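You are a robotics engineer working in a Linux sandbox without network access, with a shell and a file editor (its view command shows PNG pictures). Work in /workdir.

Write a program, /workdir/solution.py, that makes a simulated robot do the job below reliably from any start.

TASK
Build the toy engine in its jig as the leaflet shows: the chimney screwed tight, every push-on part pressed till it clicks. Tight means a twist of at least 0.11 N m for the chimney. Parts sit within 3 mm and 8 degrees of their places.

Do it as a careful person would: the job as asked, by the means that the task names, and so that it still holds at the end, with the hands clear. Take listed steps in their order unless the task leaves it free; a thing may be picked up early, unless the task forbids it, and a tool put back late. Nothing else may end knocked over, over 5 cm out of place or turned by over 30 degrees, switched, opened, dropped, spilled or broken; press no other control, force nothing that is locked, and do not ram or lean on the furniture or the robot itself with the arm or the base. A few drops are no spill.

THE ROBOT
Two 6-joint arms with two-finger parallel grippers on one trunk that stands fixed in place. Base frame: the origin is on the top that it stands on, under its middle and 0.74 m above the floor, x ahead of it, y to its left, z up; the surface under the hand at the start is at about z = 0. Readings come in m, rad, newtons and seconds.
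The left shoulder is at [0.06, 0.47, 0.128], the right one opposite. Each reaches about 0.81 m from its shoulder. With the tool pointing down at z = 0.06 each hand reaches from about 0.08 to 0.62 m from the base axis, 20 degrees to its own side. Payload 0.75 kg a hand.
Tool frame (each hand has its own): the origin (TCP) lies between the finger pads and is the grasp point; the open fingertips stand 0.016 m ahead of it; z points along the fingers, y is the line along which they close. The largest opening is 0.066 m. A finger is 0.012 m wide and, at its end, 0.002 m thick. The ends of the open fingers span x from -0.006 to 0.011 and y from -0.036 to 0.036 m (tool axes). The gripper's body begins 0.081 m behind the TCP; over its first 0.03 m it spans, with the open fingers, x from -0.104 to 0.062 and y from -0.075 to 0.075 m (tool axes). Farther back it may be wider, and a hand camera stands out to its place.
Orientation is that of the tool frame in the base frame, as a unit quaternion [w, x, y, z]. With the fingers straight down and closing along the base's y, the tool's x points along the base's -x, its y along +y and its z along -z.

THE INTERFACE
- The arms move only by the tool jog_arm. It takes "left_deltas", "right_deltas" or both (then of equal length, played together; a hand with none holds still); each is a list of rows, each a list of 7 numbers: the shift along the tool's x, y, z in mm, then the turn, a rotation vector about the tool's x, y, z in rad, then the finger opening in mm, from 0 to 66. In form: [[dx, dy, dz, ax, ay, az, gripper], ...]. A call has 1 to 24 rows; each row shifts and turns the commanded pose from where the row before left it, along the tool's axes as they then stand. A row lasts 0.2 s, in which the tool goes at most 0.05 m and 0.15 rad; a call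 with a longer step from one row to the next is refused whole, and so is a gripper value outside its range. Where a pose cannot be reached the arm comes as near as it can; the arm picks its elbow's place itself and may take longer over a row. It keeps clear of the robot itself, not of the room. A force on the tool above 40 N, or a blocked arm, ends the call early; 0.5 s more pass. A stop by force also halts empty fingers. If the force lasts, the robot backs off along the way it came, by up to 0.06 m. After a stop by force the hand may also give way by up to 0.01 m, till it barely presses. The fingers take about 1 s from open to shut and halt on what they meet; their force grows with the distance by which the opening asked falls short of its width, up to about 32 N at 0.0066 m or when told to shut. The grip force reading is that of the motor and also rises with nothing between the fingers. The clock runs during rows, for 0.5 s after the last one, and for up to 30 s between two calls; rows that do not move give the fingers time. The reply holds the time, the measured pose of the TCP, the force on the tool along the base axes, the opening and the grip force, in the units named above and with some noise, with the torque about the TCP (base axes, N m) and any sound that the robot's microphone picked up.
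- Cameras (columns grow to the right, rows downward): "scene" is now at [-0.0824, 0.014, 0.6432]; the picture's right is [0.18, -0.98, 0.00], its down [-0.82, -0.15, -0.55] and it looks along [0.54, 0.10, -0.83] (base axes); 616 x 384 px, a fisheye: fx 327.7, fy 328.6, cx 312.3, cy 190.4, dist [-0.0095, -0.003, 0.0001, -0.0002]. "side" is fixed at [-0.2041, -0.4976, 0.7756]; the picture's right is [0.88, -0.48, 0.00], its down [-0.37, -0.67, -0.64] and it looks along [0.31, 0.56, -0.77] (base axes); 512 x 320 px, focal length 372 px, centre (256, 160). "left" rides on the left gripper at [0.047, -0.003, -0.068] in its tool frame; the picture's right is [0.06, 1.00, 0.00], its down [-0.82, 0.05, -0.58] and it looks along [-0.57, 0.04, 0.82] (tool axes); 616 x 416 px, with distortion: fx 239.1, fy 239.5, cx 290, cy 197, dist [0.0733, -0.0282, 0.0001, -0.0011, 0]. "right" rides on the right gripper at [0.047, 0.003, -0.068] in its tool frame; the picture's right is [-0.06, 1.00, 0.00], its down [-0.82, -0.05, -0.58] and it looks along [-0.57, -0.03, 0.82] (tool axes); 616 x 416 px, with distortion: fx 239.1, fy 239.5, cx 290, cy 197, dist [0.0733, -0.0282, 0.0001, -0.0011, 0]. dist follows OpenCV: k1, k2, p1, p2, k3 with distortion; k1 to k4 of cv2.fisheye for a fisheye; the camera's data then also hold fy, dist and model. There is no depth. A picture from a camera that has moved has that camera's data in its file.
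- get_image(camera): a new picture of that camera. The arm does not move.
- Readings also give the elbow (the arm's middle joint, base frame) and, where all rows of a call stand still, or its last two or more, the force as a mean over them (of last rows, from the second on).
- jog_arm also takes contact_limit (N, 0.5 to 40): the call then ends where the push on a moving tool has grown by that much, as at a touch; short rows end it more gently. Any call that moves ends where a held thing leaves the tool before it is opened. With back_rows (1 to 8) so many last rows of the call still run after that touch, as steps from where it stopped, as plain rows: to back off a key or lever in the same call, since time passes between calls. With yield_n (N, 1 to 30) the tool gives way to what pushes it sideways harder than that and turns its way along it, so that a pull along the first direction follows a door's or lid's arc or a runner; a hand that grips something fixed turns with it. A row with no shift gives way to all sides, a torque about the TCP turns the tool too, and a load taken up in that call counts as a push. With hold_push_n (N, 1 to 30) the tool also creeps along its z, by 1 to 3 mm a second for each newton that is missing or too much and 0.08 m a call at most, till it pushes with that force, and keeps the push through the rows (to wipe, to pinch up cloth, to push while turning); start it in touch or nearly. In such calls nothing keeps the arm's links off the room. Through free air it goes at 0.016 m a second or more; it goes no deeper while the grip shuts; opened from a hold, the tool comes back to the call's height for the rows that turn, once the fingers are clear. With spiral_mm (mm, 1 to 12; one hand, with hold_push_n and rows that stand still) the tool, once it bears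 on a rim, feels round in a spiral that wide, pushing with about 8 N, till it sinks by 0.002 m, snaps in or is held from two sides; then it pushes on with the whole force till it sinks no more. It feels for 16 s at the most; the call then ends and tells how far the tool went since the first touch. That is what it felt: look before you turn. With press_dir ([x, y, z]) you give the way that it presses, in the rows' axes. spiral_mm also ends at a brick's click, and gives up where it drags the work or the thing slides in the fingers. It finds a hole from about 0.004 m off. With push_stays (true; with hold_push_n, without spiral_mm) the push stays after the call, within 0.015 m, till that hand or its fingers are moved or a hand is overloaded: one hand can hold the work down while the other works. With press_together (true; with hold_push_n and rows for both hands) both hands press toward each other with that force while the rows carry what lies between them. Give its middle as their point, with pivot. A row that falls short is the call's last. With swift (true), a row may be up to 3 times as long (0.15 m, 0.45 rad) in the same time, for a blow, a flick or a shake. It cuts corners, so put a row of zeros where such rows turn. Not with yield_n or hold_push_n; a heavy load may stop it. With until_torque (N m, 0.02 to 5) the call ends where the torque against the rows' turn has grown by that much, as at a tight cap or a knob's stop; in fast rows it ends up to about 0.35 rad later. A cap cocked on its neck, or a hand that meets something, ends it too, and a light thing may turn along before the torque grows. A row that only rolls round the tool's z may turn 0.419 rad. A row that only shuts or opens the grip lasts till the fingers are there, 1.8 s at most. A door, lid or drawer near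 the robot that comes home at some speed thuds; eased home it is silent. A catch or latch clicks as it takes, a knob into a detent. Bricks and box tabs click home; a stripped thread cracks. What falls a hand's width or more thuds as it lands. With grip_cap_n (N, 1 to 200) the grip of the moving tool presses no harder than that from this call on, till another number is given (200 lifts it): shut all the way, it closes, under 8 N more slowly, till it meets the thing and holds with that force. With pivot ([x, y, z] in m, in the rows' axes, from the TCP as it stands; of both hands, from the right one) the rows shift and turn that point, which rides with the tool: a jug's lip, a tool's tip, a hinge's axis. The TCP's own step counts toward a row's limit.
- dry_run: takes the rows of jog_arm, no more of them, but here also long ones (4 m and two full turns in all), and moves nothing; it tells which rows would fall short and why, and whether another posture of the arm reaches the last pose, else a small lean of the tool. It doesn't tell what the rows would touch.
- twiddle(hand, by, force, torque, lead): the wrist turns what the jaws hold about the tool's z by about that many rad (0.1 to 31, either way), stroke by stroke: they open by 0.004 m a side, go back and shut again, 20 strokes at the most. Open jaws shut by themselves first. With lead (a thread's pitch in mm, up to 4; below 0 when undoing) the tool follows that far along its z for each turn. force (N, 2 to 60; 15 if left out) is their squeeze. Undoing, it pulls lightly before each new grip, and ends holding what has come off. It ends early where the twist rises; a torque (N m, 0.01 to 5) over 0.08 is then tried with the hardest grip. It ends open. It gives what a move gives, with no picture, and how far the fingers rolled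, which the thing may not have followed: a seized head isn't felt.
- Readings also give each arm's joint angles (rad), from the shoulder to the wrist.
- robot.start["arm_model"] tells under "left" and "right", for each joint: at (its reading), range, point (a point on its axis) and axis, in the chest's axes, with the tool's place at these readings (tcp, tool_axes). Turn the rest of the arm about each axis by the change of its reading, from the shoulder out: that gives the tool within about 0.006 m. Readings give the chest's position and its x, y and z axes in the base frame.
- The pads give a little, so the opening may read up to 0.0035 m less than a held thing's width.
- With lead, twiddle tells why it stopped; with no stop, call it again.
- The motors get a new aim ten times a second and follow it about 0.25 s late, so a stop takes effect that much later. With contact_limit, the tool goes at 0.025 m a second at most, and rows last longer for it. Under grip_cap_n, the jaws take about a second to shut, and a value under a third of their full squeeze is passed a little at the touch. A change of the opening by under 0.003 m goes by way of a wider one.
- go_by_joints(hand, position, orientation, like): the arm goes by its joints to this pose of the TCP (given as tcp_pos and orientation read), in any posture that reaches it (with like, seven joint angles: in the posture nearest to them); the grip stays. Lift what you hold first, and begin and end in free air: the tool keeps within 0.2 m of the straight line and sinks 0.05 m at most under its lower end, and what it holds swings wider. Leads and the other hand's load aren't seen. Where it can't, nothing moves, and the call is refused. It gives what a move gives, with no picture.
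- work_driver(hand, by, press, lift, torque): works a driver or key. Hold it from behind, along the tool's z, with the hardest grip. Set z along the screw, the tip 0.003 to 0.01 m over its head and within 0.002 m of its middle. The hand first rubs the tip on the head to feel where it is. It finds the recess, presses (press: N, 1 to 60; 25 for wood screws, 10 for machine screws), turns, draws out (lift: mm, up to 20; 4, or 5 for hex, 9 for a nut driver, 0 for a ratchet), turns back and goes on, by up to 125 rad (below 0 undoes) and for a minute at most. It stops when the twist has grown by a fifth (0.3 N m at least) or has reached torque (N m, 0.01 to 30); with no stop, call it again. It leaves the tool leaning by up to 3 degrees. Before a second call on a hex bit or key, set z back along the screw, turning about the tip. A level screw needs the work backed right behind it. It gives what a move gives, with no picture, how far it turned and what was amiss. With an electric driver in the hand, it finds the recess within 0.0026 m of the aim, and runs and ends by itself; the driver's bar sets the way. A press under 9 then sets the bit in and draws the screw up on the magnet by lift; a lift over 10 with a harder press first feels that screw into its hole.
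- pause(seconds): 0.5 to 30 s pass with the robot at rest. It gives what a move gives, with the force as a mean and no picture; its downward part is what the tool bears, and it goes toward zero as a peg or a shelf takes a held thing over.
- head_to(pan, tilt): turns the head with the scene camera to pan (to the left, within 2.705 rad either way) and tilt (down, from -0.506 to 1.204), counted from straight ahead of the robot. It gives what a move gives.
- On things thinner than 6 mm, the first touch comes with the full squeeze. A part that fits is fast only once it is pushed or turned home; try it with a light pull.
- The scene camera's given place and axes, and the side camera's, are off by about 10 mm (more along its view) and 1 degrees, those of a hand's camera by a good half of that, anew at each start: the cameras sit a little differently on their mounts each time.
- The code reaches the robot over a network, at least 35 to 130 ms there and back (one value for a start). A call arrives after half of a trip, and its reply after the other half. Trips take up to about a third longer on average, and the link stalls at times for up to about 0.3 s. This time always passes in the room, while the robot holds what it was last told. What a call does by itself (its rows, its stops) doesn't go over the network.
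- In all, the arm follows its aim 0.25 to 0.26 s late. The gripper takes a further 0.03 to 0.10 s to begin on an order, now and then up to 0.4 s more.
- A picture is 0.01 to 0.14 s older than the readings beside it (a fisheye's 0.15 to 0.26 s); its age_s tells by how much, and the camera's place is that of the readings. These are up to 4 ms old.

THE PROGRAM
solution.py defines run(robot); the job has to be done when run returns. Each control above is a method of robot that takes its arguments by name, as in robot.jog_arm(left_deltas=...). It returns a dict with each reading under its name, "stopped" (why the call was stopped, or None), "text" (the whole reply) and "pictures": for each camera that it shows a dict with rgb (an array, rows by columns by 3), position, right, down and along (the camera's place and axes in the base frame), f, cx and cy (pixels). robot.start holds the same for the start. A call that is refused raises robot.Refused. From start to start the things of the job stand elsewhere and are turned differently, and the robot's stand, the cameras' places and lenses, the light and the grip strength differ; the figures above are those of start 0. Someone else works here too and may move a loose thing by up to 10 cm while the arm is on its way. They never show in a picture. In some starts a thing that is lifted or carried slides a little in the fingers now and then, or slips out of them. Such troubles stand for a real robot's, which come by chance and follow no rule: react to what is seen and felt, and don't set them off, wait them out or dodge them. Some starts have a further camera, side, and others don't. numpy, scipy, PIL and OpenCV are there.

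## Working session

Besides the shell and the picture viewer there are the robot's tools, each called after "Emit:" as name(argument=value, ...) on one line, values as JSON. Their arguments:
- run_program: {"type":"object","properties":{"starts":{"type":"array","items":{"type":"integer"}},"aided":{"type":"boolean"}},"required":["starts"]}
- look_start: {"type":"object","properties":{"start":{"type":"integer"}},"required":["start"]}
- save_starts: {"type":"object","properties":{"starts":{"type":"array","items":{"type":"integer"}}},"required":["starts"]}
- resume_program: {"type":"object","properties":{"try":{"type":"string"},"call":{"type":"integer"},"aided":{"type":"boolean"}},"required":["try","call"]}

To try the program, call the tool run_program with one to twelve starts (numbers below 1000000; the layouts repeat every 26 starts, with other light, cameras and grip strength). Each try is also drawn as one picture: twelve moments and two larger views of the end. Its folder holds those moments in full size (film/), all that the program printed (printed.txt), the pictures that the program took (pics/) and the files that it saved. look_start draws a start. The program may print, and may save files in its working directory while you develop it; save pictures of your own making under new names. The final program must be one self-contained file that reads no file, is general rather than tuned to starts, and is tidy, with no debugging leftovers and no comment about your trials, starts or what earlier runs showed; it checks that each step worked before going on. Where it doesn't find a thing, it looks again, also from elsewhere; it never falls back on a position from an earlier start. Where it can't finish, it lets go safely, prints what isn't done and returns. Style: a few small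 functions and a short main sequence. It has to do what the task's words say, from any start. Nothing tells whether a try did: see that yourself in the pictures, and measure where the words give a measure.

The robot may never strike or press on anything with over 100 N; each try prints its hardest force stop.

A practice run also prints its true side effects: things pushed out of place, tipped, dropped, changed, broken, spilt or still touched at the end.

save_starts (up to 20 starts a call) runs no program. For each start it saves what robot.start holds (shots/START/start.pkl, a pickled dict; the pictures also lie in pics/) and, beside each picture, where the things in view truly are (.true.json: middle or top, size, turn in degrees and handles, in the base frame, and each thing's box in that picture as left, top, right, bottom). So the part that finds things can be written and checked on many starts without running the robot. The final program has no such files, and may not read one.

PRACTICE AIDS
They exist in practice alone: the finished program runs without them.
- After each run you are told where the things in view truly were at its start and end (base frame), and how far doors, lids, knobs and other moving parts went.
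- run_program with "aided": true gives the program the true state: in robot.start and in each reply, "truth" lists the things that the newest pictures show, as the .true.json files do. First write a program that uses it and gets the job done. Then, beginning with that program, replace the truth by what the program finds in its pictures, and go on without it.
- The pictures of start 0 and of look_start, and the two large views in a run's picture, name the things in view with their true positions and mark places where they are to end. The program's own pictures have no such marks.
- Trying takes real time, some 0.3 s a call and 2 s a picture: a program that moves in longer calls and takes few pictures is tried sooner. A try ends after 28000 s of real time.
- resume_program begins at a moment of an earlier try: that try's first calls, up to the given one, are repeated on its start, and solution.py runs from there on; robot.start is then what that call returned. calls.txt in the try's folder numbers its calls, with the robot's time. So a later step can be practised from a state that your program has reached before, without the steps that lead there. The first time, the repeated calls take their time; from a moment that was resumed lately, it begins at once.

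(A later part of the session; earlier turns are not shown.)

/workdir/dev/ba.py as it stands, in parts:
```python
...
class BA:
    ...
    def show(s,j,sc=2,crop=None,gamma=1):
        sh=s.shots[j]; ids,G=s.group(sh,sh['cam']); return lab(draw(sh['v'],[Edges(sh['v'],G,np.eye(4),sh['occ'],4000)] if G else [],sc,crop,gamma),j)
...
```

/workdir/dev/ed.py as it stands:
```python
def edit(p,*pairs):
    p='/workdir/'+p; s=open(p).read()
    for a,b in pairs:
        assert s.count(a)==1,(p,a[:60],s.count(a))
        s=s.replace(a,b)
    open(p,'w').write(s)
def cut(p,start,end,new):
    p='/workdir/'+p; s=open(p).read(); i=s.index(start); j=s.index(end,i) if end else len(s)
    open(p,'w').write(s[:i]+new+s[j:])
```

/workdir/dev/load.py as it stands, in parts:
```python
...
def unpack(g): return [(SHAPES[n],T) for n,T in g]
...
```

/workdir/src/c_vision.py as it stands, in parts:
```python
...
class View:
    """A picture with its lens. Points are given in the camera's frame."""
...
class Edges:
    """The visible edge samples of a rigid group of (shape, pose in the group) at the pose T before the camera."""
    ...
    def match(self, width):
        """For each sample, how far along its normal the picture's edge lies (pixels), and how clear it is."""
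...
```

Emit:
run_program(starts=[26026,26052,26005,26020,26010,26016])

```text
start 26026: the program ran to its end; ended at 1239 s after 803 calls; force stops 0; side effects: none; picture: runs/059_start26026/film.png
truly, at the start (base frame, m): engine chassis middle [0.041, 0.218, 0.012], turned -92.0 degrees; geared wheelset middle [0.14, 0.26, 0.026], turned -90.0 degrees; plain wheelset middle [0.14, 0.312, 0.026], turned -90.0 degrees; plain wheelset middle [0.14, 0.208, 0.026], turned -90.0 degrees; engine motor middle [0.243, 0.106, 0.008], turned -106.0 degrees; ballast weight middle [0.251, 0.272, 0.011], turned -56.0 degrees; green boiler middle [0.116, -0.173, 0.025], turned -94.0 degrees; green cell middle [0.153, 0.377, 0.007], turned -119.0 degrees; red footplate middle [0.033, -0.177, 0.035], turned -93.0 degrees; chimney middle [0.247, -0.082, 0.015], turned -101.0 degrees; yellow dome middle [0.275, -0.217, 0.009], turned -60.0 degrees; headlamp middle [0.171, -0.298, 0.009], turned -109.0 degrees; blue cab middle [0.084, -0.314, 0.022], turned -106.0 degrees; cab roof middle [0.297, -0.164, 0.007], turned -91.0 degrees; coal bunker middle [0.376, -0.173, 0.012], turned -68.0 degrees; engine leaflet middle [0.413, 0.096, 0.133], turned -89.0 degrees
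truly, at the end (base frame, m): engine chassis middle [0.165, 0.026, 0.034], turned -90.0 degrees; geared wheelset middle [0.164, 0.059, 0.03], turned -90.0 degrees; plain wheelset middle [0.164, 0.015, 0.03], turned -90.0 degrees; plain wheelset middle [0.164, -0.029, 0.03], turned -90.0 degrees; engine motor middle [0.164, 0.075, 0.038], turned -90.0 degrees; ballast weight middle [0.165, -0.047, 0.035], turned -90.0 degrees; green boiler middle [0.164, -0.008, 0.079], turned -90.0 degrees; green cell middle [0.165, 0.016, 0.041], turned -90.0 degrees; red footplate middle [0.165, 0.019, 0.072], turned -90.0 degrees; chimney middle [0.165, -0.037, 0.11], turned -110.0 degrees; yellow dome middle [0.164, -0.001, 0.105], turned -62.0 degrees; headlamp middle [0.165, -0.059, 0.063], turned -89.0 degrees; blue cab middle [0.165, 0.058, 0.076], turned -90.0 degrees; cab roof middle [0.165, 0.058, 0.099], turned -90.0 degrees; coal bunker middle [0.165, 0.092, 0.066], turned -90.0 degrees; small parts carton middle [0.545, 0.48, 0.065], turned -84.0 degrees
The engine is built.

start 26052: the program ran to its end; ended at 1246 s after 805 calls; force stops 0; side effects: none; picture: runs/059_start26052/film.png
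truly, at the start (base frame, m): engine chassis middle [0.041, 0.218, 0.012], turned -92.0 degrees; geared wheelset middle [0.14, 0.26, 0.026], turned -90.0 degrees; plain wheelset middle [0.14, 0.312, 0.026], turned -90.0 degrees; plain wheelset middle [0.14, 0.208, 0.026], turned -90.0 degrees; engine motor middle [0.243, 0.106, 0.008], turned -106.0 degrees; ballast weight middle [0.251, 0.272, 0.011], turned -56.0 degrees; green boiler middle [0.116, -0.173, 0.025], turned -94.0 degrees; green cell middle [0.153, 0.377, 0.007], turned -119.0 degrees; red footplate middle [0.033, -0.177, 0.035], turned -93.0 degrees; chimney middle [0.247, -0.082, 0.015], turned -101.0 degrees; yellow dome middle [0.275, -0.217, 0.009], turned -60.0 degrees; headlamp middle [0.171, -0.298, 0.009], turned -109.0 degrees; blue cab middle [0.084, -0.314, 0.022], turned -106.0 degrees; cab roof middle [0.297, -0.164, 0.007], turned -91.0 degrees; coal bunker middle [0.376, -0.173, 0.012], turned -68.0 degrees; engine leaflet middle [0.413, 0.096, 0.133], turned -89.0 degrees
truly, at the end (base frame, m): engine chassis middle [0.165, 0.026, 0.034], turned -90.0 degrees; geared wheelset middle [0.164, 0.06, 0.03], turned -90.0 degrees; plain wheelset middle [0.164, 0.016, 0.03], turned -90.0 degrees; plain wheelset middle [0.166, -0.029, 0.03], turned -90.0 degrees; engine motor middle [0.165, 0.076, 0.038], turned -90.0 degrees; ballast weight middle [0.165, -0.046, 0.035], turned -90.0 degrees; green boiler middle [0.165, -0.008, 0.079], turned -90.0 degrees; green cell middle [0.165, 0.017, 0.041], turned -90.0 degrees; red footplate middle [0.165, 0.02, 0.072], turned -90.0 degrees; chimney middle [0.165, -0.036, 0.11], turned -110.0 degrees; yellow dome middle [0.165, -0.001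, 0.105], turned -64.0 degrees; headlamp middle [0.165, -0.059, 0.063], turned -90.0 degrees; blue cab middle [0.165, 0.059, 0.076], turned -90.0 degrees; cab roof middle [0.165, 0.059, 0.099], turned -90.0 degrees; coal bunker middle [0.165, 0.092, 0.066], turned -90.0 degrees; small parts carton middle [0.545, 0.48, 0.065], turned -84.0 degrees
The engine is built.

start 26005: the program ran to its end; ended at 1241 s after 830 calls; force stops 0; side effects: none; picture: runs/059_start26005/film.png
truly, at the start (base frame, m): engine chassis middle [-0.003, 0.283, 0.012], turned -92.0 degrees; geared wheelset middle [0.14, 0.26, 0.026], turned -90.0 degrees; plain wheelset middle [0.14, 0.312, 0.026], turned -90.0 degrees; plain wheelset middle [0.14, 0.208, 0.026], turned -90.0 degrees; engine motor middle [0.292, 0.061, 0.008], turned -56.0 degrees; ballast weight middle [0.195, 0.203, 0.011], turned -89.0 degrees; green boiler middle [0.169, -0.166, 0.025], turned -87.0 degrees; green cell middle [0.274, 0.255, 0.007], turned -100.0 degrees; red footplate middle [-0.001, -0.239, 0.035], turned -95.0 degrees; chimney middle [0.323, -0.055, 0.015], turned -75.0 degrees; yellow dome middle [0.249, -0.199, 0.009], turned -52.0 degrees; headlamp middle [0.267, -0.143, 0.009], turned -83.0 degrees; blue cab middle [0.116, -0.259, 0.022], turned -102.0 degrees; cab roof middle [0.329, -0.128, 0.007], turned -107.0 degrees; coal bunker middle [0.304, -0.23, 0.012], turned -92.0 degrees; engine leaflet middle [0.497, 0.085, 0.133], turned -89.0 degrees
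truly, at the end (base frame, m): engine chassis middle [0.165, 0.026, 0.034], turned -90.0 degrees; geared wheelset middle [0.164, 0.06, 0.03], turned -90.0 degrees; plain wheelset middle [0.164, 0.016, 0.03], turned -90.0 degrees; plain wheelset middle [0.164, -0.028, 0.03], turned -89.0 degrees; engine motor middle [0.164, 0.076, 0.038], turned -90.0 degrees; ballast weight middle [0.165, -0.047, 0.035], turned -90.0 degrees; green boiler middle [0.164, -0.008, 0.079], turned -90.0 degrees; green cell middle [0.165, 0.017, 0.04], turned -91.0 degrees; red footplate middle [0.165, 0.02, 0.072], turned -90.0 degrees; chimney middle [0.164, -0.036, 0.11], turned -111.0 degrees; yellow dome middle [0.164, -0.001, 0.105], turned -70.0 degrees; headlamp middle [0.164, -0.059, 0.063], turned -91.0 degrees; blue cab middle [0.165, 0.059, 0.076], turned -90.0 degrees; cab roof middle [0.165, 0.059, 0.099], turned -90.0 degrees; coal bunker middle [0.165, 0.092, 0.066], turned -90.0 degrees; small parts carton middle [0.545, 0.48, 0.065], turned -84.0 degrees
footplate: stopped in row 6 (right hand): the held thing left the tool; the commanded pose is now the measured one
The engine is built.

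start 26020: the program ran to its end; ended at 1200 s after 800 calls; force stops 0; side effects: none; picture: runs/059_start26020/film.png
truly, at the start (base frame, m): engine chassis middle [0.028, 0.221, 0.012], turned -107.0 degrees; geared wheelset middle [0.14, 0.26, 0.026], turned -90.0 degrees; plain wheelset middle [0.14, 0.312, 0.026], turned -90.0 degrees; plain wheelset middle [0.14, 0.208, 0.026], turned -90.0 degrees; engine motor middle [0.306, 0.159, 0.008], turned -107.0 degrees; ballast weight middle [0.329, 0.217, 0.011], turned -79.0 degrees; green boiler middle [0.087, -0.21, 0.025], turned -65.0 degrees; green cell middle [0.277, 0.348, 0.007], turned -63.0 degrees; red footplate middle [-0.001, -0.165, 0.035], turned -88.0 degrees; chimney middle [0.201, -0.149, 0.015], turned -84.0 degrees; yellow dome middle [0.304, -0.192, 0.009], turned -89.0 degrees; headlamp middle [0.137, -0.286, 0.009], turned -106.0 degrees; blue cab middle [0.035, -0.316, 0.022], turned -69.0 degrees; cab roof middle [0.286, -0.105, 0.007], turned -90.0 degrees; coal bunker middle [0.291, -0.239, 0.012], turned -123.0 degrees; engine leaflet middle [0.483, 0.041, 0.133], turned -84.0 degrees
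truly, at the end (base frame, m): engine chassis middle [0.165, 0.026, 0.034], turned -90.0 degrees; geared wheelset middle [0.166, 0.06, 0.03], turned -89.0 degrees; plain wheelset middle [0.165, 0.016, 0.03], turned -90.0 degrees; plain wheelset middle [0.165, -0.028, 0.03], turned -90.0 degrees; engine motor middle [0.166, 0.076, 0.038], turned -90.0 degrees; ballast weight middle [0.165, -0.047, 0.035], turned -90.0 degrees; green boiler middle [0.165, -0.008, 0.079], turned -90.0 degrees; green cell middle [0.165, 0.016, 0.041], turned -90.0 degrees; red footplate middle [0.165, 0.02, 0.072], turned -90.0 degrees; chimney middle [0.165, -0.036, 0.11], turned -102.0 degrees; yellow dome middle [0.165, -0.001, 0.105], turned -80.0 degrees; headlamp middle [0.165, -0.059, 0.063], turned -90.0 degrees; blue cab middle [0.165, 0.059, 0.076], turned -90.0 degrees; cab roof middle [0.165, 0.059, 0.099], turned -90.0 degrees; coal bunker middle [0.165, 0.092, 0.066], turned -90.0 degrees; small parts carton middle [0.545, 0.48, 0.065], turned -84.0 degrees
weight: it has been moved
The engine is built.

start 26010: the program ran to its end; ended at 1263 s after 814 calls; force stops 0; side effects: none; picture: runs/059_start26010/film.png
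truly, at the start (base frame, m): engine chassis middle [0.047, 0.294, 0.012], turned -82.0 degrees; geared wheelset middle [0.14, 0.26, 0.026], turned -90.0 degrees; plain wheelset middle [0.14, 0.312, 0.026], turned -90.0 degrees; plain wheelset middle [0.14, 0.208, 0.026], turned -90.0 degrees; engine motor middle [0.273, 0.142, 0.008], turned -88.0 degrees; ballast weight middle [0.2, 0.229, 0.011], turned -86.0 degrees; green boiler middle [0.078, -0.092, 0.025], turned -84.0 degrees; green cell middle [0.174, 0.382, 0.007], turned -69.0 degrees; red footplate middle [0.048, -0.258, 0.035], turned -98.0 degrees; chimney middle [0.259, -0.061, 0.015], turned -75.0 degrees; yellow dome middle [0.239, -0.143, 0.009], turned -98.0 degrees; headlamp middle [0.227, -0.226, 0.009], turned -118.0 degrees; blue cab middle [0.195, -0.326, 0.022], turned -115.0 degrees; cab roof middle [0.339, -0.187, 0.007], turned -94.0 degrees; coal bunker middle [0.158, -0.139, 0.012], turned -109.0 degrees; engine leaflet middle [0.453, 0.097, 0.133], turned -74.0 degrees
truly, at the end (base frame, m): engine chassis middle [0.165, 0.027, 0.034], turned -90.0 degrees; geared wheelset middle [0.163, 0.06, 0.03], turned -90.0 degrees; plain wheelset middle [0.164, 0.016, 0.03], turned -90.0 degrees; plain wheelset middle [0.164, -0.028, 0.03], turned -90.0 degrees; engine motor middle [0.165, 0.077, 0.038], turned -90.0 degrees; ballast weight middle [0.164, -0.046, 0.035], turned -90.0 degrees; green boiler middle [0.165, -0.007, 0.079], turned -90.0 degrees; green cell middle [0.165, 0.017, 0.04], turned -90.0 degrees; red footplate middle [0.165, 0.02, 0.072], turned -90.0 degrees; chimney middle [0.165, -0.036, 0.11], turned -98.0 degrees; yellow dome middle [0.165, 0.0, 0.105],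 turned -106.0 degrees; headlamp middle [0.165, -0.059, 0.063], turned -91.0 degrees; blue cab middle [0.165, 0.059, 0.076], turned -90.0 degrees; cab roof middle [0.164, 0.059, 0.099], turned -90.0 degrees; coal bunker middle [0.165, 0.093, 0.066], turned -90.0 degrees; small parts carton middle [0.545, 0.48, 0.065], turned -84.0 degrees
A push-on part has come loose.

start 26016: the program ran to its end; ended at 1394 s after 902 calls; force stops 0; side effects: none; picture: runs/059_start26016/film.png
truly, at the start (base frame, m): engine chassis middle [0.189, -0.23, 0.012], turned 90.0 degrees; geared wheelset middle [0.11, -0.21, 0.026], turned 90.0 degrees; plain wheelset middle [0.11, -0.262, 0.026], turned 90.0 degrees; plain wheelset middle [0.11, -0.158, 0.026], turned 90.0 degrees; engine motor middle [-0.067, -0.086, 0.008], turned 87.0 degrees; ballast weight middle [0.052, -0.198, 0.011], turned 82.0 degrees; green boiler middle [0.158, 0.205, 0.025], turned 75.0 degrees; green cell middle [0.019, -0.328, 0.007], turned 106.0 degrees; red footplate middle [0.243, 0.156, 0.035], turned 86.0 degrees; chimney middle [0.081, 0.243, 0.015], turned 100.0 degrees; yellow dome middle [0.031, 0.176, 0.009], turned 66.0 degrees; headlamp middle [-0.104, 0.266, 0.009], turned 97.0 degrees; blue cab middle [0.23, 0.367, 0.022], turned 77.0 degrees; cab roof middle [-0.063, 0.159, 0.007], turned 65.0 degrees; coal bunker middle [-0.092, 0.324, 0.012], turned 74.0 degrees
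truly, at the end (base frame, m): engine chassis middle [0.085, 0.024, 0.034], turned 90.0 degrees; geared wheelset middle [0.086, -0.01, 0.03], turned 90.0 degrees; plain wheelset middle [0.085, 0.034, 0.03], turned 91.0 degrees; plain wheelset middle [0.084, 0.078, 0.03], turned 90.0 degrees; engine motor middle [0.084, -0.026, 0.038], turned 91.0 degrees; ballast weight middle [0.084, 0.096, 0.035], turned 0.0 degrees; green boiler middle [0.085, 0.058, 0.079], turned 90.0 degrees; red footplate middle [0.085, 0.03, 0.072], turned 90.0 degrees; chimney middle [0.085, 0.086, 0.11], turned 80.0 degrees; yellow dome middle [0.085, 0.051, 0.105], turned 66.0 degrees; blue cab middle [0.085, -0.009, 0.076], turned 90.0 degrees; cab roof middle [0.085, -0.009, 0.099], turned 90.0 degrees; coal bunker middle [0.085, -0.042, 0.066], turned 90.0 degrees; label feeder middle [0.054, 0.77, 0.038], turned 90.0 degrees
The engine is built.
```

```bash
cd /workdir; grep -E "CHECKPOINT|heard|TROUBLE|again" runs/059_start26010/log.txt | cut -c1-200; sed -n '/CHECKPOINT before cab/,$p' runs/059_start26010/log.txt | cut -c1-200
```

```text
[67] CHECKPOINT before chassis real 92 cpu 23 sim 85
[105] CHECKPOINT before geared wheelset real 141 cpu 27 sim 147
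[146] CHECKPOINT before wheelset real 185 cpu 29 sim 200
[190] CHECKPOINT before wheelset real 235 cpu 32 sim 260
[232] CHECKPOINT before motor real 276 cpu 35 sim 314
[269] CHECKPOINT before weight real 312 cpu 38 sim 364
[310] CHECKPOINT before cell real 351 cpu 42 sim 417
[345]  >> jog_arm ['heard: snap']
[351] CHECKPOINT before footplate real 402 cpu 46 sim 476
[390]  >> jog_arm ['heard: snap']
[396] CHECKPOINT before boiler real 461 cpu 51 sim 541
[442] CHECKPOINT before chimney real 527 cpu 56 sim 606
[574] CHECKPOINT before dome real 1021 cpu 61 sim 904
[607]  >> jog_arm ['heard: snap']
[613] CHECKPOINT before headlamp real 1093 cpu 64 sim 957
[651]  >> jog_arm ['heard: snap']
[657] CHECKPOINT before bunker real 1165 cpu 70 sim 1020
[687]  >> jog_arm ['heard: snap']
[693] CHECKPOINT before cab real 1220 cpu 74 sim 1069
[727]  >> jog_arm ['heard: snap']
[733] CHECKPOINT before roof real 1288 cpu 78 sim 1129
[763]  >> jog_arm ['heard: pop']
[771]  >> jog_arm ['heard: snap']
[788]  >> jog_arm ['heard: snap, pop']
[789] again 4 [-0.22 0.04 -0.12] [1.07, 2.84, 10.5]
[790] again 8 [-0.18 0.28 -0.14] [0.26, -1.74, 12.11]
[791] again 12 [-0.22 0.41 -0.26] [0.64, -2.18, 16.02]
[792] again 16 [-0.3 0.91 -0.61] [1.08, -3.39, 19.52]
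[806] again 4 [0.29 0.91 1.99] [-0.2, 0.96, 8.7]
[807] again 8 [0.29 0.71 1.89] [0.75, -4.11, 15.8]
[808] again 12 [0.28 0.69 1.69] [0.25, -1.1, 15.8]
[809] again 16 [0.38 0.79 1.09] [0.37, -2.3, 20.93]
[693] CHECKPOINT before cab real 1220 cpu 74 sim 1069
[695] grasp 4 24.6 True 50 [ -1.47 0. 36.55 9.42 0. 179.75] [ [168., 94., 190.] ,  [ 184., -118., 190.] ,  [ 199., -330., 190.] ,  [ 199., -330., 106.] ]
[697] explain 0.29 [( 0.31 ,  [-1., 1., 0., 0., 0., -3.]  , ( 0.11 ,  [41., 0., 0., 0., 0., 87.]  , ( 0.07 ,  [-36., 2., 0., 0., 0., -3.]  ]
[697] see cab 0.61 [-0.38 -0.02 -0.92 -0.02 -0.1 -0.04]
[700] see cab 0.64 [-0.35 -0.12 -0.08 0.01 -0.08 0.09]
[703] gripped 48.9 [ 0.6 0.21 -0.41]
[705] held [ 0.7 ] [-0.71 0.02 0.27 0.01 0.02 -0.15]
[706] way [ [ 203., -322., 120.] ,  [250., -28., 134.] ,  [210., 64., 148.] ,  [210., 64., 148.] ]
[709] held [ 0.77 ] [ 0.15 -0.08 0.05 -0.05 -0.26 -0.03]
[709] engine 0.78 [0.35 0.18 0.59] [ 0.67 0.65 -0.21 -0.02 0.02 -0.04]
[712] held [ 0.77 ] [ 0.02 0.01 -0.04 -0. -0.05 -0.02]
[712] engine 0.78 [0.33 0.16 0.49] [-0.31 -0.06 0.22 -0.06 0.05 -0.05]
[718] held [ 0.75 ] [-0.14 0.04 -0.04 0.04 0.18 -0.04]
[718] engine 0.73 [0.31 0.14 0.33] [-0.12 -0.04 0.42 -0. 0.06 -0. ]
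[718] hold 11.7
[723] entry [ 0.21 -0.19 4.87 0.02 -0.06 -0.11]
[724] down 4.5 [-0.32 -0.99 3.97 -0.19 0.17 0.38]
[725] down 2 [-0.78 -0.36 3.4 0.05 0.26 0.38]
[726] push 4 [ 0.24 -0.26 0.58 0.05 0.1 0.39] [-0.89, -2.56, 1.86]
[727]  >> jog_arm ['heard: snap']
[727] push 8 [-0.36 -0.46 -0.42 0.05 0.1 0.39] [1.51, 8.47, 11.57]
[733] CHECKPOINT before roof real 1288 cpu 78 sim 1129
[734] grasp 4 24.93 True 55 [ -1.47 0. 20.05 9.42 0. 179.75] [ [169., 62., 150.] ,  [317., -63., 150.] ,  [ 346., -188., 150.] ,  [ 346., -188., 90.] ]
[736] explain 0.73 [( 0.79 ,  [ 1., -0., 0., 0., 0., -0.]  , ( 0.78 ,  [ 1., -0., 0., 0., 0., -0.]  , ( 0.32 ,  [ 3., 2., 0., 0., 0., 180.]  ]
[736] see roof 0.92 [-0.17 0. -0.43 0.01 0.04 0.01]
[739] see roof 0.93 [-0.2 -0.45 -0.21 0.03 0.08 -0.03]
[742] gripped 53.7 [0.76 0.27 0.58]
[744] held [ 0.87 ] [ 0.07 0.01 0.12 0.03 0.15 -0.08]
[745] way [ [ 346., -182., 95.] ,  [338., -59., 119.] ,  [210., 64., 143.] ,  [210., 64., 143.] ]
[748] held [ 0.67 ] [ 1.41 0.6 -2.19 -0.07 -0.11 -0.06]
[748] engine 0.66 [0.36 0.21 0.48] [ 0.73 0.43 -0.08 0.04 -0.02 0. ]
[751] held [ 0.59 ,  0.67 ] [-0.01 0.14 -0.09 -0.04 -0.03 -0.06]
[751] engine 0.73 [0.31 0.16 0.46] [-0.07 0.13 0.07 -0.05 0.03 -0.01]
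[758] held [ 0.48 ,  0.57 ] [-1.71 -0.68 -2.01 0.05 2.65 0.03]
[758] engine 0.66 [0.32 0.16 0.43] [-0.06 -0.02 0.06 -0.03 0.02 0.02]
[758] hold 2.99
[761] entry [-0.32 0.26 7.32 0.03 -0.01 -0.34]
[763]  >> jog_arm ['heard: pop']
[771]  >> jog_arm ['heard: snap']
[781] way [ [291., 440., 145.] ,  [263., 251., 142.] ,  [167., 134., 139.] ,  [167., 134., 139.] ]
[783] engine 0.51 [0.5 0.34 0.43] [ 0.02 0.97 0.99 0.07 -0.03 0.02]
[788]  >> jog_arm ['heard: snap, pop']
[789] again 4 [-0.22 0.04 -0.12] [1.07, 2.84, 10.5]
[790] again 8 [-0.18 0.28 -0.14] [0.26, -1.74, 12.11]
[791] again 12 [-0.22 0.41 -0.26] [0.64, -2.18, 16.02]
[792] again 16 [-0.3 0.91 -0.61] [1.08, -3.39, 19.52]
[796] way [ [169., 134., 144.] ,  [168., 82., 144.] ,  [168., 30., 144.] ,  [168., 30., 144.] ]
[798] engine 0.75 [0.31 0.21 0.3 ] [ 0.5 -0.28 0.55 0.05 -0.03 -0.04]
[806] again 4 [0.29 0.91 1.99] [-0.2, 0.96, 8.7]
[807] again 8 [0.29 0.71 1.89] [0.75, -4.11, 15.8]
[808] again 12 [0.28 0.69 1.69] [0.25, -1.1, 15.8]
[809] again 16 [0.38 0.79 1.09] [0.37, -2.3, 20.93]
[814] END real 1398 cpu 85 sim 1263 mem 313
```

```bash
cd /workdir && sed -n '/CHECKPOINT before weight/,/CHECKPOINT before cell/p' runs/059_start26016/log.txt | cut -c1-200; grep -c pop runs/05[4789]*/log.txt runs/04[789]*/log.txt runs/051*/log.txt | grep -v ":0"; cat runs/059_start26016/printed.txt | head -5 | cut -c1-300
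```

```text
[335] CHECKPOINT before weight real 398 cpu 48 sim 470
[337] grasp 4 21.54 True 22 [ 0.64 0. 29.93 0. -12. 0. ] [ [ 83., -35., 120.] ,  [ 74., -118., 120.] ,  [ 66., -201., 120.] ,  [ 66., -201., 98.] ]
[339] explain 0.36 [( 0.4 ,  [ -1., 0., 0., -0., -0., -93.]  , ( 0.29 ,  [ -2., -0., 0., -0., -0., -92.]  , ( 0.26 ,  [ -1., -0., 0., -0., -0., -98.]  ]
[339] see weight 0.5 [-0.15 -0.09 -0.25 -0.01 -0. 0.26]
[342] see weight 0.38 [-0.22 -0.01 0.25 -0.01 -0.06 0.33]
[346] gripped 21.0 [ 0.74 -0.26 -0.9 ]
[348] held [ 0.49 ,  0.49 ] [ 1.05 0.54 -0.36 -0.02 -1.09 -0.01]
[349] way [ [ 52., -200., 120.] ,  [ 88., -52., 120.] ,  [124., 96., 120.] ,  [124., 96., 95.] ]
[352] held [ 0.51 ,  0.51 ] [-0.15 0. -0.12 -0.07 0.65 0.06]
[352] engine 0.62 [0.11 0.18 0.28] [-1.59 0.36 0.55 -0.06 0.06 -0.11]
[355] held [ 0.49 ,  0.52 ] [-0.03 0. -0.09 -0.03 0.07 0.02]
[355] engine 0.59 [0.11 0.15 0.27] [ 0.84 0.09 -0.79 -0.05 -0.1 0.06]
[363] held [ 0.52 ,  0.56 ] [-0.03 0. -0.04 -0.03 0.06 0.03]
[363] engine 0.58 [0.09 0.14 0.22] [-0. 0.11 -0.02 -0.04 0.02 -0.05]
[363] hold 2.01
[368] entry [ 0.05 0.67 8.52 0.06 -0.01 -0.06]
[369] down 8.5 [-0.21 -0.27 8.63 -0.02 -0.09 -0.06]
[370] down 6 [ 0.72 -0.12 8.33 0.07 -0.17 -0.05]
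[371] push 4 [ 0.08 -0.25 6.13 -0.01 -0.09 -0.05] [-0.24, 1.82, 0.51]
[372] push 8 [-0.03 -0.13 4.33 -0.01 -0.09 -0.05] [-0.13, 9.2, 4.85]
[373] push 12 [-0.29 0.05 -0.28 0.09 -0.01 -0.19] [0.53, 15.92, 6.5]
[375] held [ 0.65 ] [ 0.3 0.09 0.37 -0.01 0.11 0.02]
[375] engine 0.51 [0.09 0.13 0.2 ] [-0.3 0.01 0.02 0.02 0.11 0.03]
[375] relaxed [ 0.42 0.11 -0.57 0.01 -0.42 -0.35]
[381] engine 0.69 [0.13 0.15 0.31] [ 0.26 0.07 -0.3 -0.22 -0.09 0.03]
[381] SEAT weight 0.81 [ 0.12 -0.09 -1.36 0.01 0.64 0.12]
[381] CHECKPOINT before cell real 451 cpu 53 sim 536
runs/059_start26010/log.txt:2
The engine is built.
```

```bash
cd /workdir && cat dev/show.py; sed -n '755,795p' runs/059_start26010/calls.txt | cut -c1-330; cat dev/exp_roof.py
```

```text
# usage: show.py run call[,call..] [scale] [x0,x1,y0,y1] [cols]  -> pics/t.png
exec(open('/workdir/dev/load.py').read())
V=views(sys.argv[1])
if len(sys.argv)<3:
    for v in V: print(v['call'],[(f['group'][0][0],round(float(f['quality']),2)) for f in v['fits']])
    sys.exit()
s=float(sys.argv[3]) if len(sys.argv)>3 else 2; crop=[int(x) for x in sys.argv[4].split(',')] if len(sys.argv)>4 else [130,470,20,300]; ims=[]
for c in sys.argv[2].split(','):
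    raw=c.endswith('r'); v=[v for v in V if v['call']==int(c.rstrip('r'))][-1]; im=overlay(View(v['pic']),[],s,None,.75).copy()
    for f in v['fits']*(not raw):
        if f['pixels'] is not None:
            for p,h in zip(f['pixels'],f['hits']):
                q=((p+.5)*s-.5).round().astype(int); cv2.rectangle(im,tuple(q),tuple(q+(s>1.9)),(0,255,0) if h>.3 else (255,0,255),-1)
    x0,x1,y0,y1=(np.array(crop)*s).astype(int); t=np.zeros((y1-y0,x1-x0,3),np.uint8); im=im[y0:y1,x0:x1]; t[:im.shape[0],:im.shape[1]]=im
    ims.append(lab(t,c+' '+' '.join('%.2f'%f['quality'] for f in v['fits'][-3:])))
sheet(ims,'/workdir/pics/t.png',int(sys.argv[5]) if len(sys.argv)>5 else min(2,len(ims)))
755 1162.2 s jog_arm
756 1163.4 s jog_arm
757 1164.6 s jog_arm
758 1164.8 s get_image
759 1166.8 s jog_arm
760 1168.0 s jog_arm
761 1169.2 s jog_arm
762 1170.4 s jog_arm
763 1171.7 s jog_arm
764 1173.5 s jog_arm
765 1175.5 s jog_arm
766 1177.6 s jog_arm
767 1179.0 s jog_arm
768 1181.0 s jog_arm
769 1182.8 s jog_arm
770 1184.6 s jog_arm
771 1185.9 s jog_arm
772 1187.1 s jog_arm
773 1188.3 s jog_arm
774 1189.5 s jog_arm
775 1191.4 s jog_arm
776 1192.6 s jog_arm
777 1194.8 s jog_arm
778 1197.0 s jog_arm
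779 1197.9 s dry_run
780 1202.5 s jog_arm
781 1203.1 s dry_run
782 1206.7 s jog_arm
783 1206.8 s get_image
784 1210.6 s jog_arm
785 1211.8 s jog_arm
786 1213.1 s jog_arm
787 1214.3 s jog_arm
788 1215.9 s jog_arm
789 1217.7 s jog_arm
790 1219.6 s jog_arm
791 1221.4 s jog_arm
792 1223.2 s jog_arm
793 1224.4 s jog_arm
794 1226.0 s jog_arm
795 1229.9 s jog_arm
# practice harness: chassis, footplate, bunker, cab, roof; then loosens the cab by over-pressing and mends it
def F(arm): return np.array(arm.reply.get(arm.side+'_mean force') or arm.reply[arm.side+'_wrist_force'])
def heights(bench,arm,tag):
    v=arm.look()
    tr={t['name']:t for t in (PICT[0]['things'] if isinstance(PICT[0],dict) else PICT[0])}
    say('TRUE',tag,[(n,tr[n]['foot_top_z'],tr[n].get('tilt')) for n in('blue cab','cab roof','red footplate') if n in tr],bench.loose_joints())
def _run(robot):
    bench=Bench(robot); get_ready(bench)
    if not RESUME:
        for part in (ALL[0],ALL[7],ALL[12],ALL[13],ALL[14]):
            bench.todo.remove(part); bench.todo.insert(0,part); checkpoint(bench); put_on(bench,part); bench.built+=alone(part.name,seat_of(part)); bench.todo.remove(part); mend(bench)
        checkpoint(bench)
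    part=ALL[14]; arm=bench.arms[1]; heights(bench,arm,'built')
    top = raised(bench.engine @ seat_of(part) @ final_tool(part, 0), SHAPES[part.name].corners[:, 2].max() - part.hold[1])
    arm.grip(0); arm.go(raised(top,20),pace=8); arm.ease(raised(top,4),(1,1,1)); arm.go(top,pace=3,free=False)
    for f in range(8,30,3):
        if bench.loose_joints()<1: arm.push(f); say('over',f,F(arm))
    arm.relax(); arm.go(raised(top,40),pace=6,free=False); arm.grip(66); heights(bench,arm,'popped')
    mend(bench); heights(bench,bench.arms[0],'mended')
    for arm in bench.arms: clear_away(bench,arm)
```

```bash
cd /workdir && for f in runs/05[4789]*/log.txt runs/04[4-9]*/log.txt runs/051*/log.txt; do if grep -q "before roof" $f; then echo $f; sed -n '/CHECKPOINT before roof/,$p' $f | grep -E "held|entry|heard|tip" | cut -c1-100 | tr '\n' '|' | sed 's/\[[0-9]*\] //g' | cut -c1-620; echo; fi; done | head -60
```

```text
runs/054_start179/log.txt
held [ 0.89 ] [-0.12 0.44 0.31 0.02 0.08 -0.1 ]|held [ 0.79 ] [ 0.02 -0.02 -0.02 0.05 0.15 0.02]|held [ 0.73 ] [-0.01 0.03 -0.03 0.01 0.04 -0.01]|held [ 0.76 ] [ 0.01 -0. -0.02 0.03 -0.03 0.01]|entry [-1.42 1.48 7.05 -0.26 0.27 -0.1 ]|tip [0.18 0.7 3.34] [0.48, 4.56, 2.31]|tip [ 0.07 -0.49 3.24] [-1.43, -6.59, -0.66]|tip [ 0.17 -0.28 1.64] [-1.88, -9.75, -1.91]|tip [ 0.28 -0.18 1.44] [0.46, 3.71, 2.8]|tip [ 0.17 -0.68 1.34] [-1.92, -10.36, -0.56]|tip [ 0.17 -0.48 1.14] [-2.12, -11.41, 0.42]| >> jog_arm ['heard: snap']|tip [ 0.58 -0.17 0.34] [-0.86, -4.9, 2.67]|

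runs/054_start181/log.txt
held [ 0.82 ] [-0.51 0.09 -0.43 -0.02 0.25 -0.07]|held [ 0.75 ] [ 0.1 -0.06 -0.01 0.05 0.05 0.07]|held [ 0.67 ] [-0.01 0.07 -0.06 0.01 0.05 0.01]|held [ 0.68 ] [-0.02 0.01 -0.01 -0.02 0.05 -0.03]|entry [ 0.33 -0.17 5.56 0.06 -0.12 0.05]|tip [-0.66 -1.47 3.48] [1.66, 8.03, 2.57]|tip [-0.86 -1.97 3.48] [0.03, -0.11, 0.04]|tip [-0.96 -1.97 3.48] [-1.06, -5.21, -1.01]|tip [-0.96 -1.97 3.48] [-0.27, -1.84, 0.39]|tip [-0.86 -1.67 3.28] [0.21, 1.82, 1.54]|tip [-0.96 -1.67 3.18] [-0.74, -3.75, 0.19]|tip [-1.37 -1.67 1.18] [0.57, 4.3, 2.82]|tip [-1.36 -1.67 0.94] [-2.56, -11.65, -1.95]|tip [-1.36 -1.67 0.84] [-1.14, -5.93

runs/054_start186/log.txt
held [ 0.9 ] [-0.43 0.32 -0.15 0.05 0.24 0.1 ]|held [ 0.79 ] [ 0.05 -0.03 -0.01 0.05 0.11 0.05]|held [ 0.72 ] [-0.03 0.03 -0.07 0.01 0.01 0.02]|held [ 0.73 ] [-0.01 0.01 -0.03 0.01 -0.01 0. ]|entry [ 0.01 0.14 6.5 0.12 0.04 -0.11]|tip [0.88 0.03 1.3 ] [2.64, 13.57, 2.22]|tip [ 0.87 -0.08 1.09] [2.57, 14.12, 3.76]|tip [ 0.88 -0.08 1.08] [2.82, 13.98, 4.52]|tip [ 0.98 -0.18 1.18] [2.01, 9.88, 2.32]|tip [ 0.87 -0.38 1.08] [2.78, 13.13, 3.9]| >> jog_arm ['heard: snap']|tip [ 0.98 -0.29 -0.12] [2.77, 14.67, 4.57]|

runs/054_start192/log.txt
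held [ 0.82 ] [ 0.15 -0.03 0.09 0.05 0.53 -0.07]|held [ 0.72 ] [ 0.2 -0.06 -2.65 0.02 -0.49 -0.08]|held [ 0.62 ] [-0.01 0.02 -0.07 0.01 0.09 -0.04]|held [ 0.66 ] [-0.03 0.02 -0.04 0.02 0.01 -0.02]|entry [ 0.4 -0.35 6.72 -0.09 -0.09 -0.09]|tip [0.19 0.05 2.01] [2.77, 11.65, 2.37]|tip [ 0.29 -0.05 1.91] [0.82, 4.55, 0.09]|tip [ 0.19 -0.25 1.71] [2.01, 10.33, 2.72]|tip [-0.21 -0.05 1.61] [1.15, 6.31, 1.85]|tip [-1.03 -0.65 2.19] [-1.24, -7.65, -2.41]|tip [-1.03 -0.55 2.31] [-0.97, -5.14, -1.6]|tip [-1.03 -0.55 2.21] [-0.35, -1.51, 0.49]|tip [-1.23 -0.45 2.09] [-0.14, 1.06, 1.15]|tip [-1.33 -0.66 1.69] [1.01, 5.13, 3

runs/057_start203/log.txt
held [ 0.87 ] [0.29 0.67 0.16 0.14 0.26 0.14]|held [ 0.77 ] [ 0.06 -0.03 -0.01 0.11 0.07 0.1 ]|held [ 0.72 ] [-0.03 0.06 -0.05 0.02 0.1 -0. ]|held [ 0.76 ] [-0.03 0. -0.05 0.04 -0.03 -0. ]|entry [ 0.93 0.21 5.41 -0.12 -0.3 -0.02]|tip [-0.23 0.3 2.08] [2.08, 11.16, 1.99]|tip [-0.13 0.21 0.68] [2.49, 13.21, 3.89]|tip [-0.44 -0.29 0.68] [0.06, 1.03, 0.25]|tip [-0.54 -0.69 0.68] [0.96, 7.6, 1.76]| >> jog_arm ['heard: snap']|tip [-0.44 -0.79 -0.12] [2.07, 10.63, 3.19]|

runs/057_start328/log.txt
held [ 0.88 ] [ 0.31 -0.24 0.07 0.08 0.18 0.03]|held [ 0.77 ] [ 0.09 0.02 0.1 0.05 -0.12 -0.04]|held [ 0.75 ] [-0. -0.01 -0.03 0.05 0.05 -0.02]|held [ 0.61 ] [-0.03 -0.02 -0.02 0.04 -0.02 -0. ]|entry [ 0.14 -0.01 5.6 -0.05 -0.27 -0.27]|tip [-0.16 1.2 0.01] [-0.18, 6.39, -0.52]|tip [-0.26 1.19 -0.06] [0.15, 3.4, 0.8]|tip [-0.26 1.19 -0.26] [0.19, 1.15, 2.59]|tip [-0.27 0.99 -0.38] [-0.2, 4.4, 2.47]| >> jog_arm ['heard: snap']|tip [-0.16 1. -1.26] [0.32, 4.1, 2.97]|

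runs/057_start354/log.txt
held [ 0.89 ] [-0.16 -0.65 0.32 -0.1 0. -0.28]|held [ 0.79 ] [-0. 0.04 -0.04 -0.05 0.18 -0.19]|held [ 0.79 ] [ 0.01 0. 0.01 -0.01 0.02 -0.09]|held [ 0.77 ] [-0. -0. -0.01 0.02 0.02 -0.04]|entry [0.2 0.25 6.8 0.11 0.02 0.27]|tip [-1.35 -1.25 3.78] [0.11, -8.82, 1.2]|tip [-1.26 -0.85 2.58] [0.04, -11.07, 2.12]|tip [-1.16 -0.65 2.69] [0.0, -3.33, -1.11]|tip [-1.16 -0.55 2.79] [0.11, -4.75, -0.2]|tip [-1.19 -0.05 2.29] [0.45, -10.92, 4.16]| >> jog_arm ['heard: snap']|tip [-1.4 0.65 1.52] [0.3, -6.58, 1.77]|

runs/057_start380/log.txt
held [ 0.89 ] [ 0.12 0.03 -0.45 0.09 0.34 0.07]|held [ 0.76 ] [ 0.01 0.03 -0.01 0.04 0.02 -0.06]|held [ 0.76 ] [ 0.02 0. 0.03 0.05 0. -0.01]|held [ 0.62 ] [-0.01 -0. 0. 0.03 0.02 -0.05]|entry [ 0.37 -0.07 7.59 0.06 0.1 -0.09]| >> jog_arm ['heard: snap']|tip [-0.13 0.86 -0.59] [-0.45, 6.88, 0.09]|

runs/058_start26003/log.txt
held [ 0.91 ] [ 0.13 -0.34 -0.04 -0.01 0.32 -0.14]|held [ 0.78 ] [-0.05 -0.02 -0.09 0. 0.21 0.01]|held [ 0.77 ] [ 0.04 -0.02 0.02 0.01 -0.08 0.02]|held [ 0.8 ] [ 0.01 -0.01 0.03 -0. -0.03 -0. ]|entry [ 0.37 -0.16 7.35 0.01 -0.01 0.04]|tip [-0.31 0.3 4.54] [2.22, 11.86, 1.75]|tip [-0.39 -0.91 1.14] [3.02, 14.75, 2.3]|tip [-0.29 -0.91 1.04] [3.14, 15.58, 2.89]|tip [-0.29 -1.01 1.14] [2.37, 10.8, 1.02]|tip [-0.19 -1.01 1.14] [2.76, 13.17, 2.47]|tip [-0.1 -0.72 0.84] [2.57, 14.31, 4.31]|tip [ 0.01 -0.81 0.96] [1.76, 10.5, 2.35]| >> jog_arm ['heard: snap']|tip [-0.19 -1.31 -0.24] [2.26, 12.79, 3.49]|

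runs/058_start26015/log.txt
held [ 0.89 ] [-0.11 0.12 0.51 -0. 0.16 -0.13]|held [ 0.83 ] [ 0.07 -0.03 -0.01 0.03 0.13 0.02]|held [ 0.75 ] [-0.02 0.03 -0.03 -0.01 0.05 -0. ]|held [ 0.78 ] [-0.02 -0.01 -0.04 0.01 -0.03 0. ]|entry [ 0.41 -0.51 6.05 -0.09 -0.21 0.08]|tip [0. 0.25 4.11] [-0.34, -4.05, 0.71]|tip [-0.1 -0.36 1.51] [0.84, 4.31, 2.68]|tip [-0.3 -0.36 1.21] [0.59, 1.8, 2.09]|tip [-0.39 -0.67 0.43] [-2.14, -11.75, -1.11]|tip [-0.5 -0.57 0.33] [-0.36, -2.47, 2.24]|tip [-0.5 -0.47 0.22] [0.26, -0.18, 3.92]| >> jog_arm ['heard: snap']|tip [-0.5 -0.37 -0.68] [-0.55, -2.92, 1.91]|

runs/058_start26017/log.txt
held [ 0.84 ] [ 0.01 0.21 -0.23 0.03 0.4 0.1 ]|held [ 0.75 ] [ 0.17 -0.01 0.05 0.07 -0.14 0.1 ]|held [ 0.7 ] [-0.02 0.04 -0.05 0. 0.07 0. ]|held [ 0.59 ,  0.59 ] [-0.01 0.01 -0.03 0.02 -0.02 0. ]|entry [-0.01 -0.01 7.94 -0. -0.02 -0.39]|tip [-0.03 -0.03 4.36] [-0.26, -1.57, -0.12]|tip [-0.13 -0.03 4.26] [-0.16, -1.21, 0.01]|tip [-0.13 -0.43 0.57] [1.11, 6.58, 2.16]|tip [-0.13 -0.43 0.47] [1.25, 3.3, 1.75]|tip [-0.23 -1.13 1.07] [-2.1, -10.37, -2.43]|tip [-0.23 -1.13 1.07] [-0.01, -0.74, 1.22]|tip [-0.23 -1.13 0.87] [0.04, -0.12, 1.37]|tip [-0.63 -1.73 0.19] [-0.86, -5.89, -0.52]| >> jog_arm ['heard: snap']|tip [-

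runs/058_start26018/log.txt
held [ 0.88 ] [-0.1 0.45 0.04 0.05 0.26 0.05]|held [ 0.83 ] [ 0.07 -0.03 0.01 0.04 0.11 0.06]|held [ 0.76 ] [-0.01 0.04 -0.06 0.02 0. 0.03]|held [ 0.8 ] [-0.02 0.01 -0.02 0. 0.02 -0.01]|entry [-0.58 0.02 7.35 0.04 -0.02 -0.08]|tip [-0.26 0.18 4.8 ] [-0.1, -0.72, 1.73]|tip [-0.16 0.38 4.51] [0.01, 0.78, 2.15]|tip [-0.06 0.77 2.4 ] [-0.49, -2.67, 0.8]|tip [-0.16 0.67 2.01] [-0.72, -2.96, 0.7]| >> jog_arm ['heard: snap']|tip [-0.46 0.47 0.31] [1.82, 9.86, 9.57]|

runs/058_start26024/log.txt
held [ 0.89 ] [-0.24 0.12 0.58 0.03 0.46 0.06]|held [ 0.82 ] [ 0.13 -0. 0.06 0.03 -0.06 0.06]|held [ 0.75 ] [ 0.01 0.02 0.01 0.03 -0.05 0. ]|held [ 0.78 ] [-0.01 -0.02 -0.02 0.02 0. -0.01]|entry [-0.48 0.25 8.02 -0.04 -0.09 -0.09]|tip [ 0.08 -0.55 1.52] [-0.08, 2.91, 2.9]|tip [ 0.08 -0.55 0.64] [0.25, -0.93, 1.39]|tip [-0.02 -0.65 0.44] [0.35, 1.07, 2.73]|tip [-0.02 -0.56 0.13] [0.5, 3.06, 4.83]| >> jog_arm ['heard: snap']|tip [-0.12 -0.66 -0.95] [-0.51, -5.82, 2.59]|

runs/059_start26005/log.txt
held [ 0.88 ] [-0.29 0.09 0.14 0.02 0.43 -0.06]|held [ 0.76 ] [ 0.03 -0.03 -0.02 0.06 -0. 0. ]|held [ 0.67 ] [-0. 0.01 -0.01 -0. 0.06 -0. ]|held [ 0.7 ] [-0.01 0. -0.02 0.02 -0. 0. ]|entry [ 0.24 -0.16 8.29 -0.08 0.1 0.06]|tip [0.45 0.3 5.73] [1.13, 5.2, 0.11]|tip [ 0.04 -0.1 2.35] [2.63, 11.63, 1.92]|tip [0.05 0.3 2.15] [2.32, 11.41, 1.62]|tip [-0.17 -1.1 2.37] [0.11, -2.67, -2.46]|tip [-0.37 -1. 2.47] [1.28, 6.09, 1.01]|tip [-0.47 -1. 2.57] [1.51, 7.21, 1.33]|tip [-0.77 -0.99 2.76] [-0.57, -2.34, -1.47]|tip [-0.87 -1.19 2.47] [0.89, 6.09, 1.51]|tip [-0.87 -1.19 2.36] [0.37, 3.04, 0.98]|tip [-0.97 -1.39 3.97] [-

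runs/059_start26010/log.txt
held [ 0.87 ] [ 0.07 0.01 0.12 0.03 0.15 -0.08]|held [ 0.67 ] [ 1.41 0.6 -2.19 -0.07 -0.11 -0.06]|held [ 0.59 ,  0.67 ] [-0.01 0.14 -0.09 -0.04 -0.03 -0.06]|held [ 0.48 ,  0.57 ] [-1.71 -0.68 -2.01 0.05 2.65 0.03]|entry [-0.32 0.26 7.32 0.03 -0.01 -0.34]| >> jog_arm ['heard: pop']| >> jog_arm ['heard: snap']| >> jog_arm ['heard: snap, pop']|

runs/059_start26016/log.txt
held [ 0.86 ] [ 0.8 -0.88 -0.48 -0.02 0.21 -0.11]|held [ 0.71 ] [ 0.06 0.04 0. -0.05 -0.06 -0.1 ]|held [ 0.71 ] [ 0.02 -0.01 0.01 0. 0.06 -0.02]|held [ 0.71 ] [ 0. -0. -0. 0.01 0.04 -0.01]|entry [-0.28 -0.37 8.24 0.09 0.21 0.24]|tip [-0.06 0.36 3.21] [0.36, -7.37, 1.95]|tip [-0.16 0.56 3.11] [0.48, -7.06, 1.51]|tip [-0.26 0.46 1.61] [0.53, -7.98, 2.46]| >> jog_arm ['heard: snap']|tip [-0.66 0.65 0.59] [0.37, -8.03, 2.83]|

runs/059_start26020/log.txt
held [ 0.85 ] [ 0.18 0.34 -0.58 0.03 0.31 -0.03]|held [ 0.75 ] [ 0.06 -0. 0.02 0.04 -0.04 0.01]|held [ 0.68 ] [ 0.02 0.01 -0.04 0.04 -0.03 -0.02]|held [ 0.68 ] [-0.02 0.01 0. 0.01 0.04 -0.02]|entry [ 0.02 -0.39 5.54 0.1 -0.03 0. ]| >> jog_arm ['heard: snap']|tip [ 0.24 -0.28 0.59] [2.08, 12.98, 3.39]|

runs/059_start26026/log.txt
held [ 0.87 ] [ 0.24 0.36 -0.28 0.08 0.31 -0.04]|held [ 0.78 ] [ 0.02 -0.05 0. 0.08 0.22 0.08]|held [ 0.72 ] [-0.02 0.03 -0.05 0.04 0.02 -0.02]|held [ 0.75 ] [ 0. 0.01 -0.02 0.05 -0.01 -0.01]|entry [-0.14 -0.29 6.9 0.02 -0.1 0.02]|tip [-0.6 -0.82 3.28] [2.99, 16.4, 2.05]|tip [-0.4 -0.82 2.47] [1.61, 7.49, -0.15]|tip [-0.4 -0.82 2.77] [1.46, 8.39, 0.62]|tip [-0.4 -0.93 2.87] [2.31, 12.48, 2.0]|tip [-0.22 -2.05 4.15] [0.83, 4.6, -0.03]|tip [-0.12 -1.95 4.35] [0.17, 0.91, -0.49]|tip [-0.12 -1.95 4.35] [1.01, 5.76, 1.65]|tip [ 0.08 -2.23 2.05] [1.99, 10.84, 3.25]| >> jog_arm ['heard: snap']|tip [-0.42 -2.13 0.95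] [1.

runs/059_start26052/log.txt
held [ 0.9 ] [ 0.4 0.18 0.71 -0.01 0.33 -0.06]|held [ 0.83 ] [ 0.05 -0.04 0.05 0.01 0.05 0.01]|held [ 0.77 ] [-0. 0.02 -0.03 -0. -0.01 0.02]|held [ 0.81 ] [-0.01 0. -0.02 -0.01 0.02 0.01]|entry [ 0.36 0.18 7.71 0.09 -0.2 -0.14]|tip [-0.56 0.48 4.87] [-0.14, 0.87, 0.09]|tip [-0.46 0.78 4.55] [-0.15, 0.08, 0.37]|tip [-0.34 1.68 4.43] [0.66, 3.64, 1.27]|tip [0.44 0.97 4.42] [0.24, -0.31, -0.19]|tip [0.34 0.57 4.44] [-1.13, -7.86, -1.82]|tip [0.24 0.67 4.44] [-0.86, -4.7, -0.93]|tip [0.24 0.97 4.24] [0.61, 2.66, 2.3]|tip [0.04 0.38 2.77] [-0.53, -5.72, -0.56]|tip [-0.06 0.28 2.58] [0.84, 2.89, 2.18]|tip [-0.16 -0. 0.

runs/044_start119/log.txt
held [ 0.82 ] [-0.51 -0.05 -0.05 0.05 0.53 0.12]|held [ 0.73 ] [ 0.12 -0.05 0.04 0.05 -0.06 0.1 ]|held [ 0.65 ] [-0.01 0.06 -0.09 0.02 0.08 0.01]|held [ 0.67 ] [-0.03 0.02 -0.03 0.01 0.04 -0.01]|entry [ 0.47 0.33 6.43 -0.01 -0.03 -0.01]|tip [-0.7 -0.57 1.29] [1.43, 6.85, 2.99]|tip [-0.8 -0.57 1.19] [0.41, 0.15, 0.99]|tip [-0.8 -0.67 1.09] [0.97, 4.47, 3.47]| >> jog_arm ['heard: snap']|tip [-1. -1.68 0.3 ] [-0.26, -1.76, 0.21]|
```

```bash
cd /workdir && python - <<'EOF'
exec(open('dev/ed.py').read())
edit('dev/show.py',("""        if f['pixels'] is not None:
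""","""        e=Edges(View(v['pic']),unpack(f['group']),f['pose'],unpack(f['others']))
        if len(e.points): o,cl=e.match(1.0); f['pixels'],f['hits']=e.pixels,cl*np.exp(-.5*o**2)
        if f['pixels'] is not None:
"""))
EOF
python dev/show.py 059_start26010 744,748,751,758,751r,758r 2.2 130,470,40,260 2
```

```text
(no output)
```

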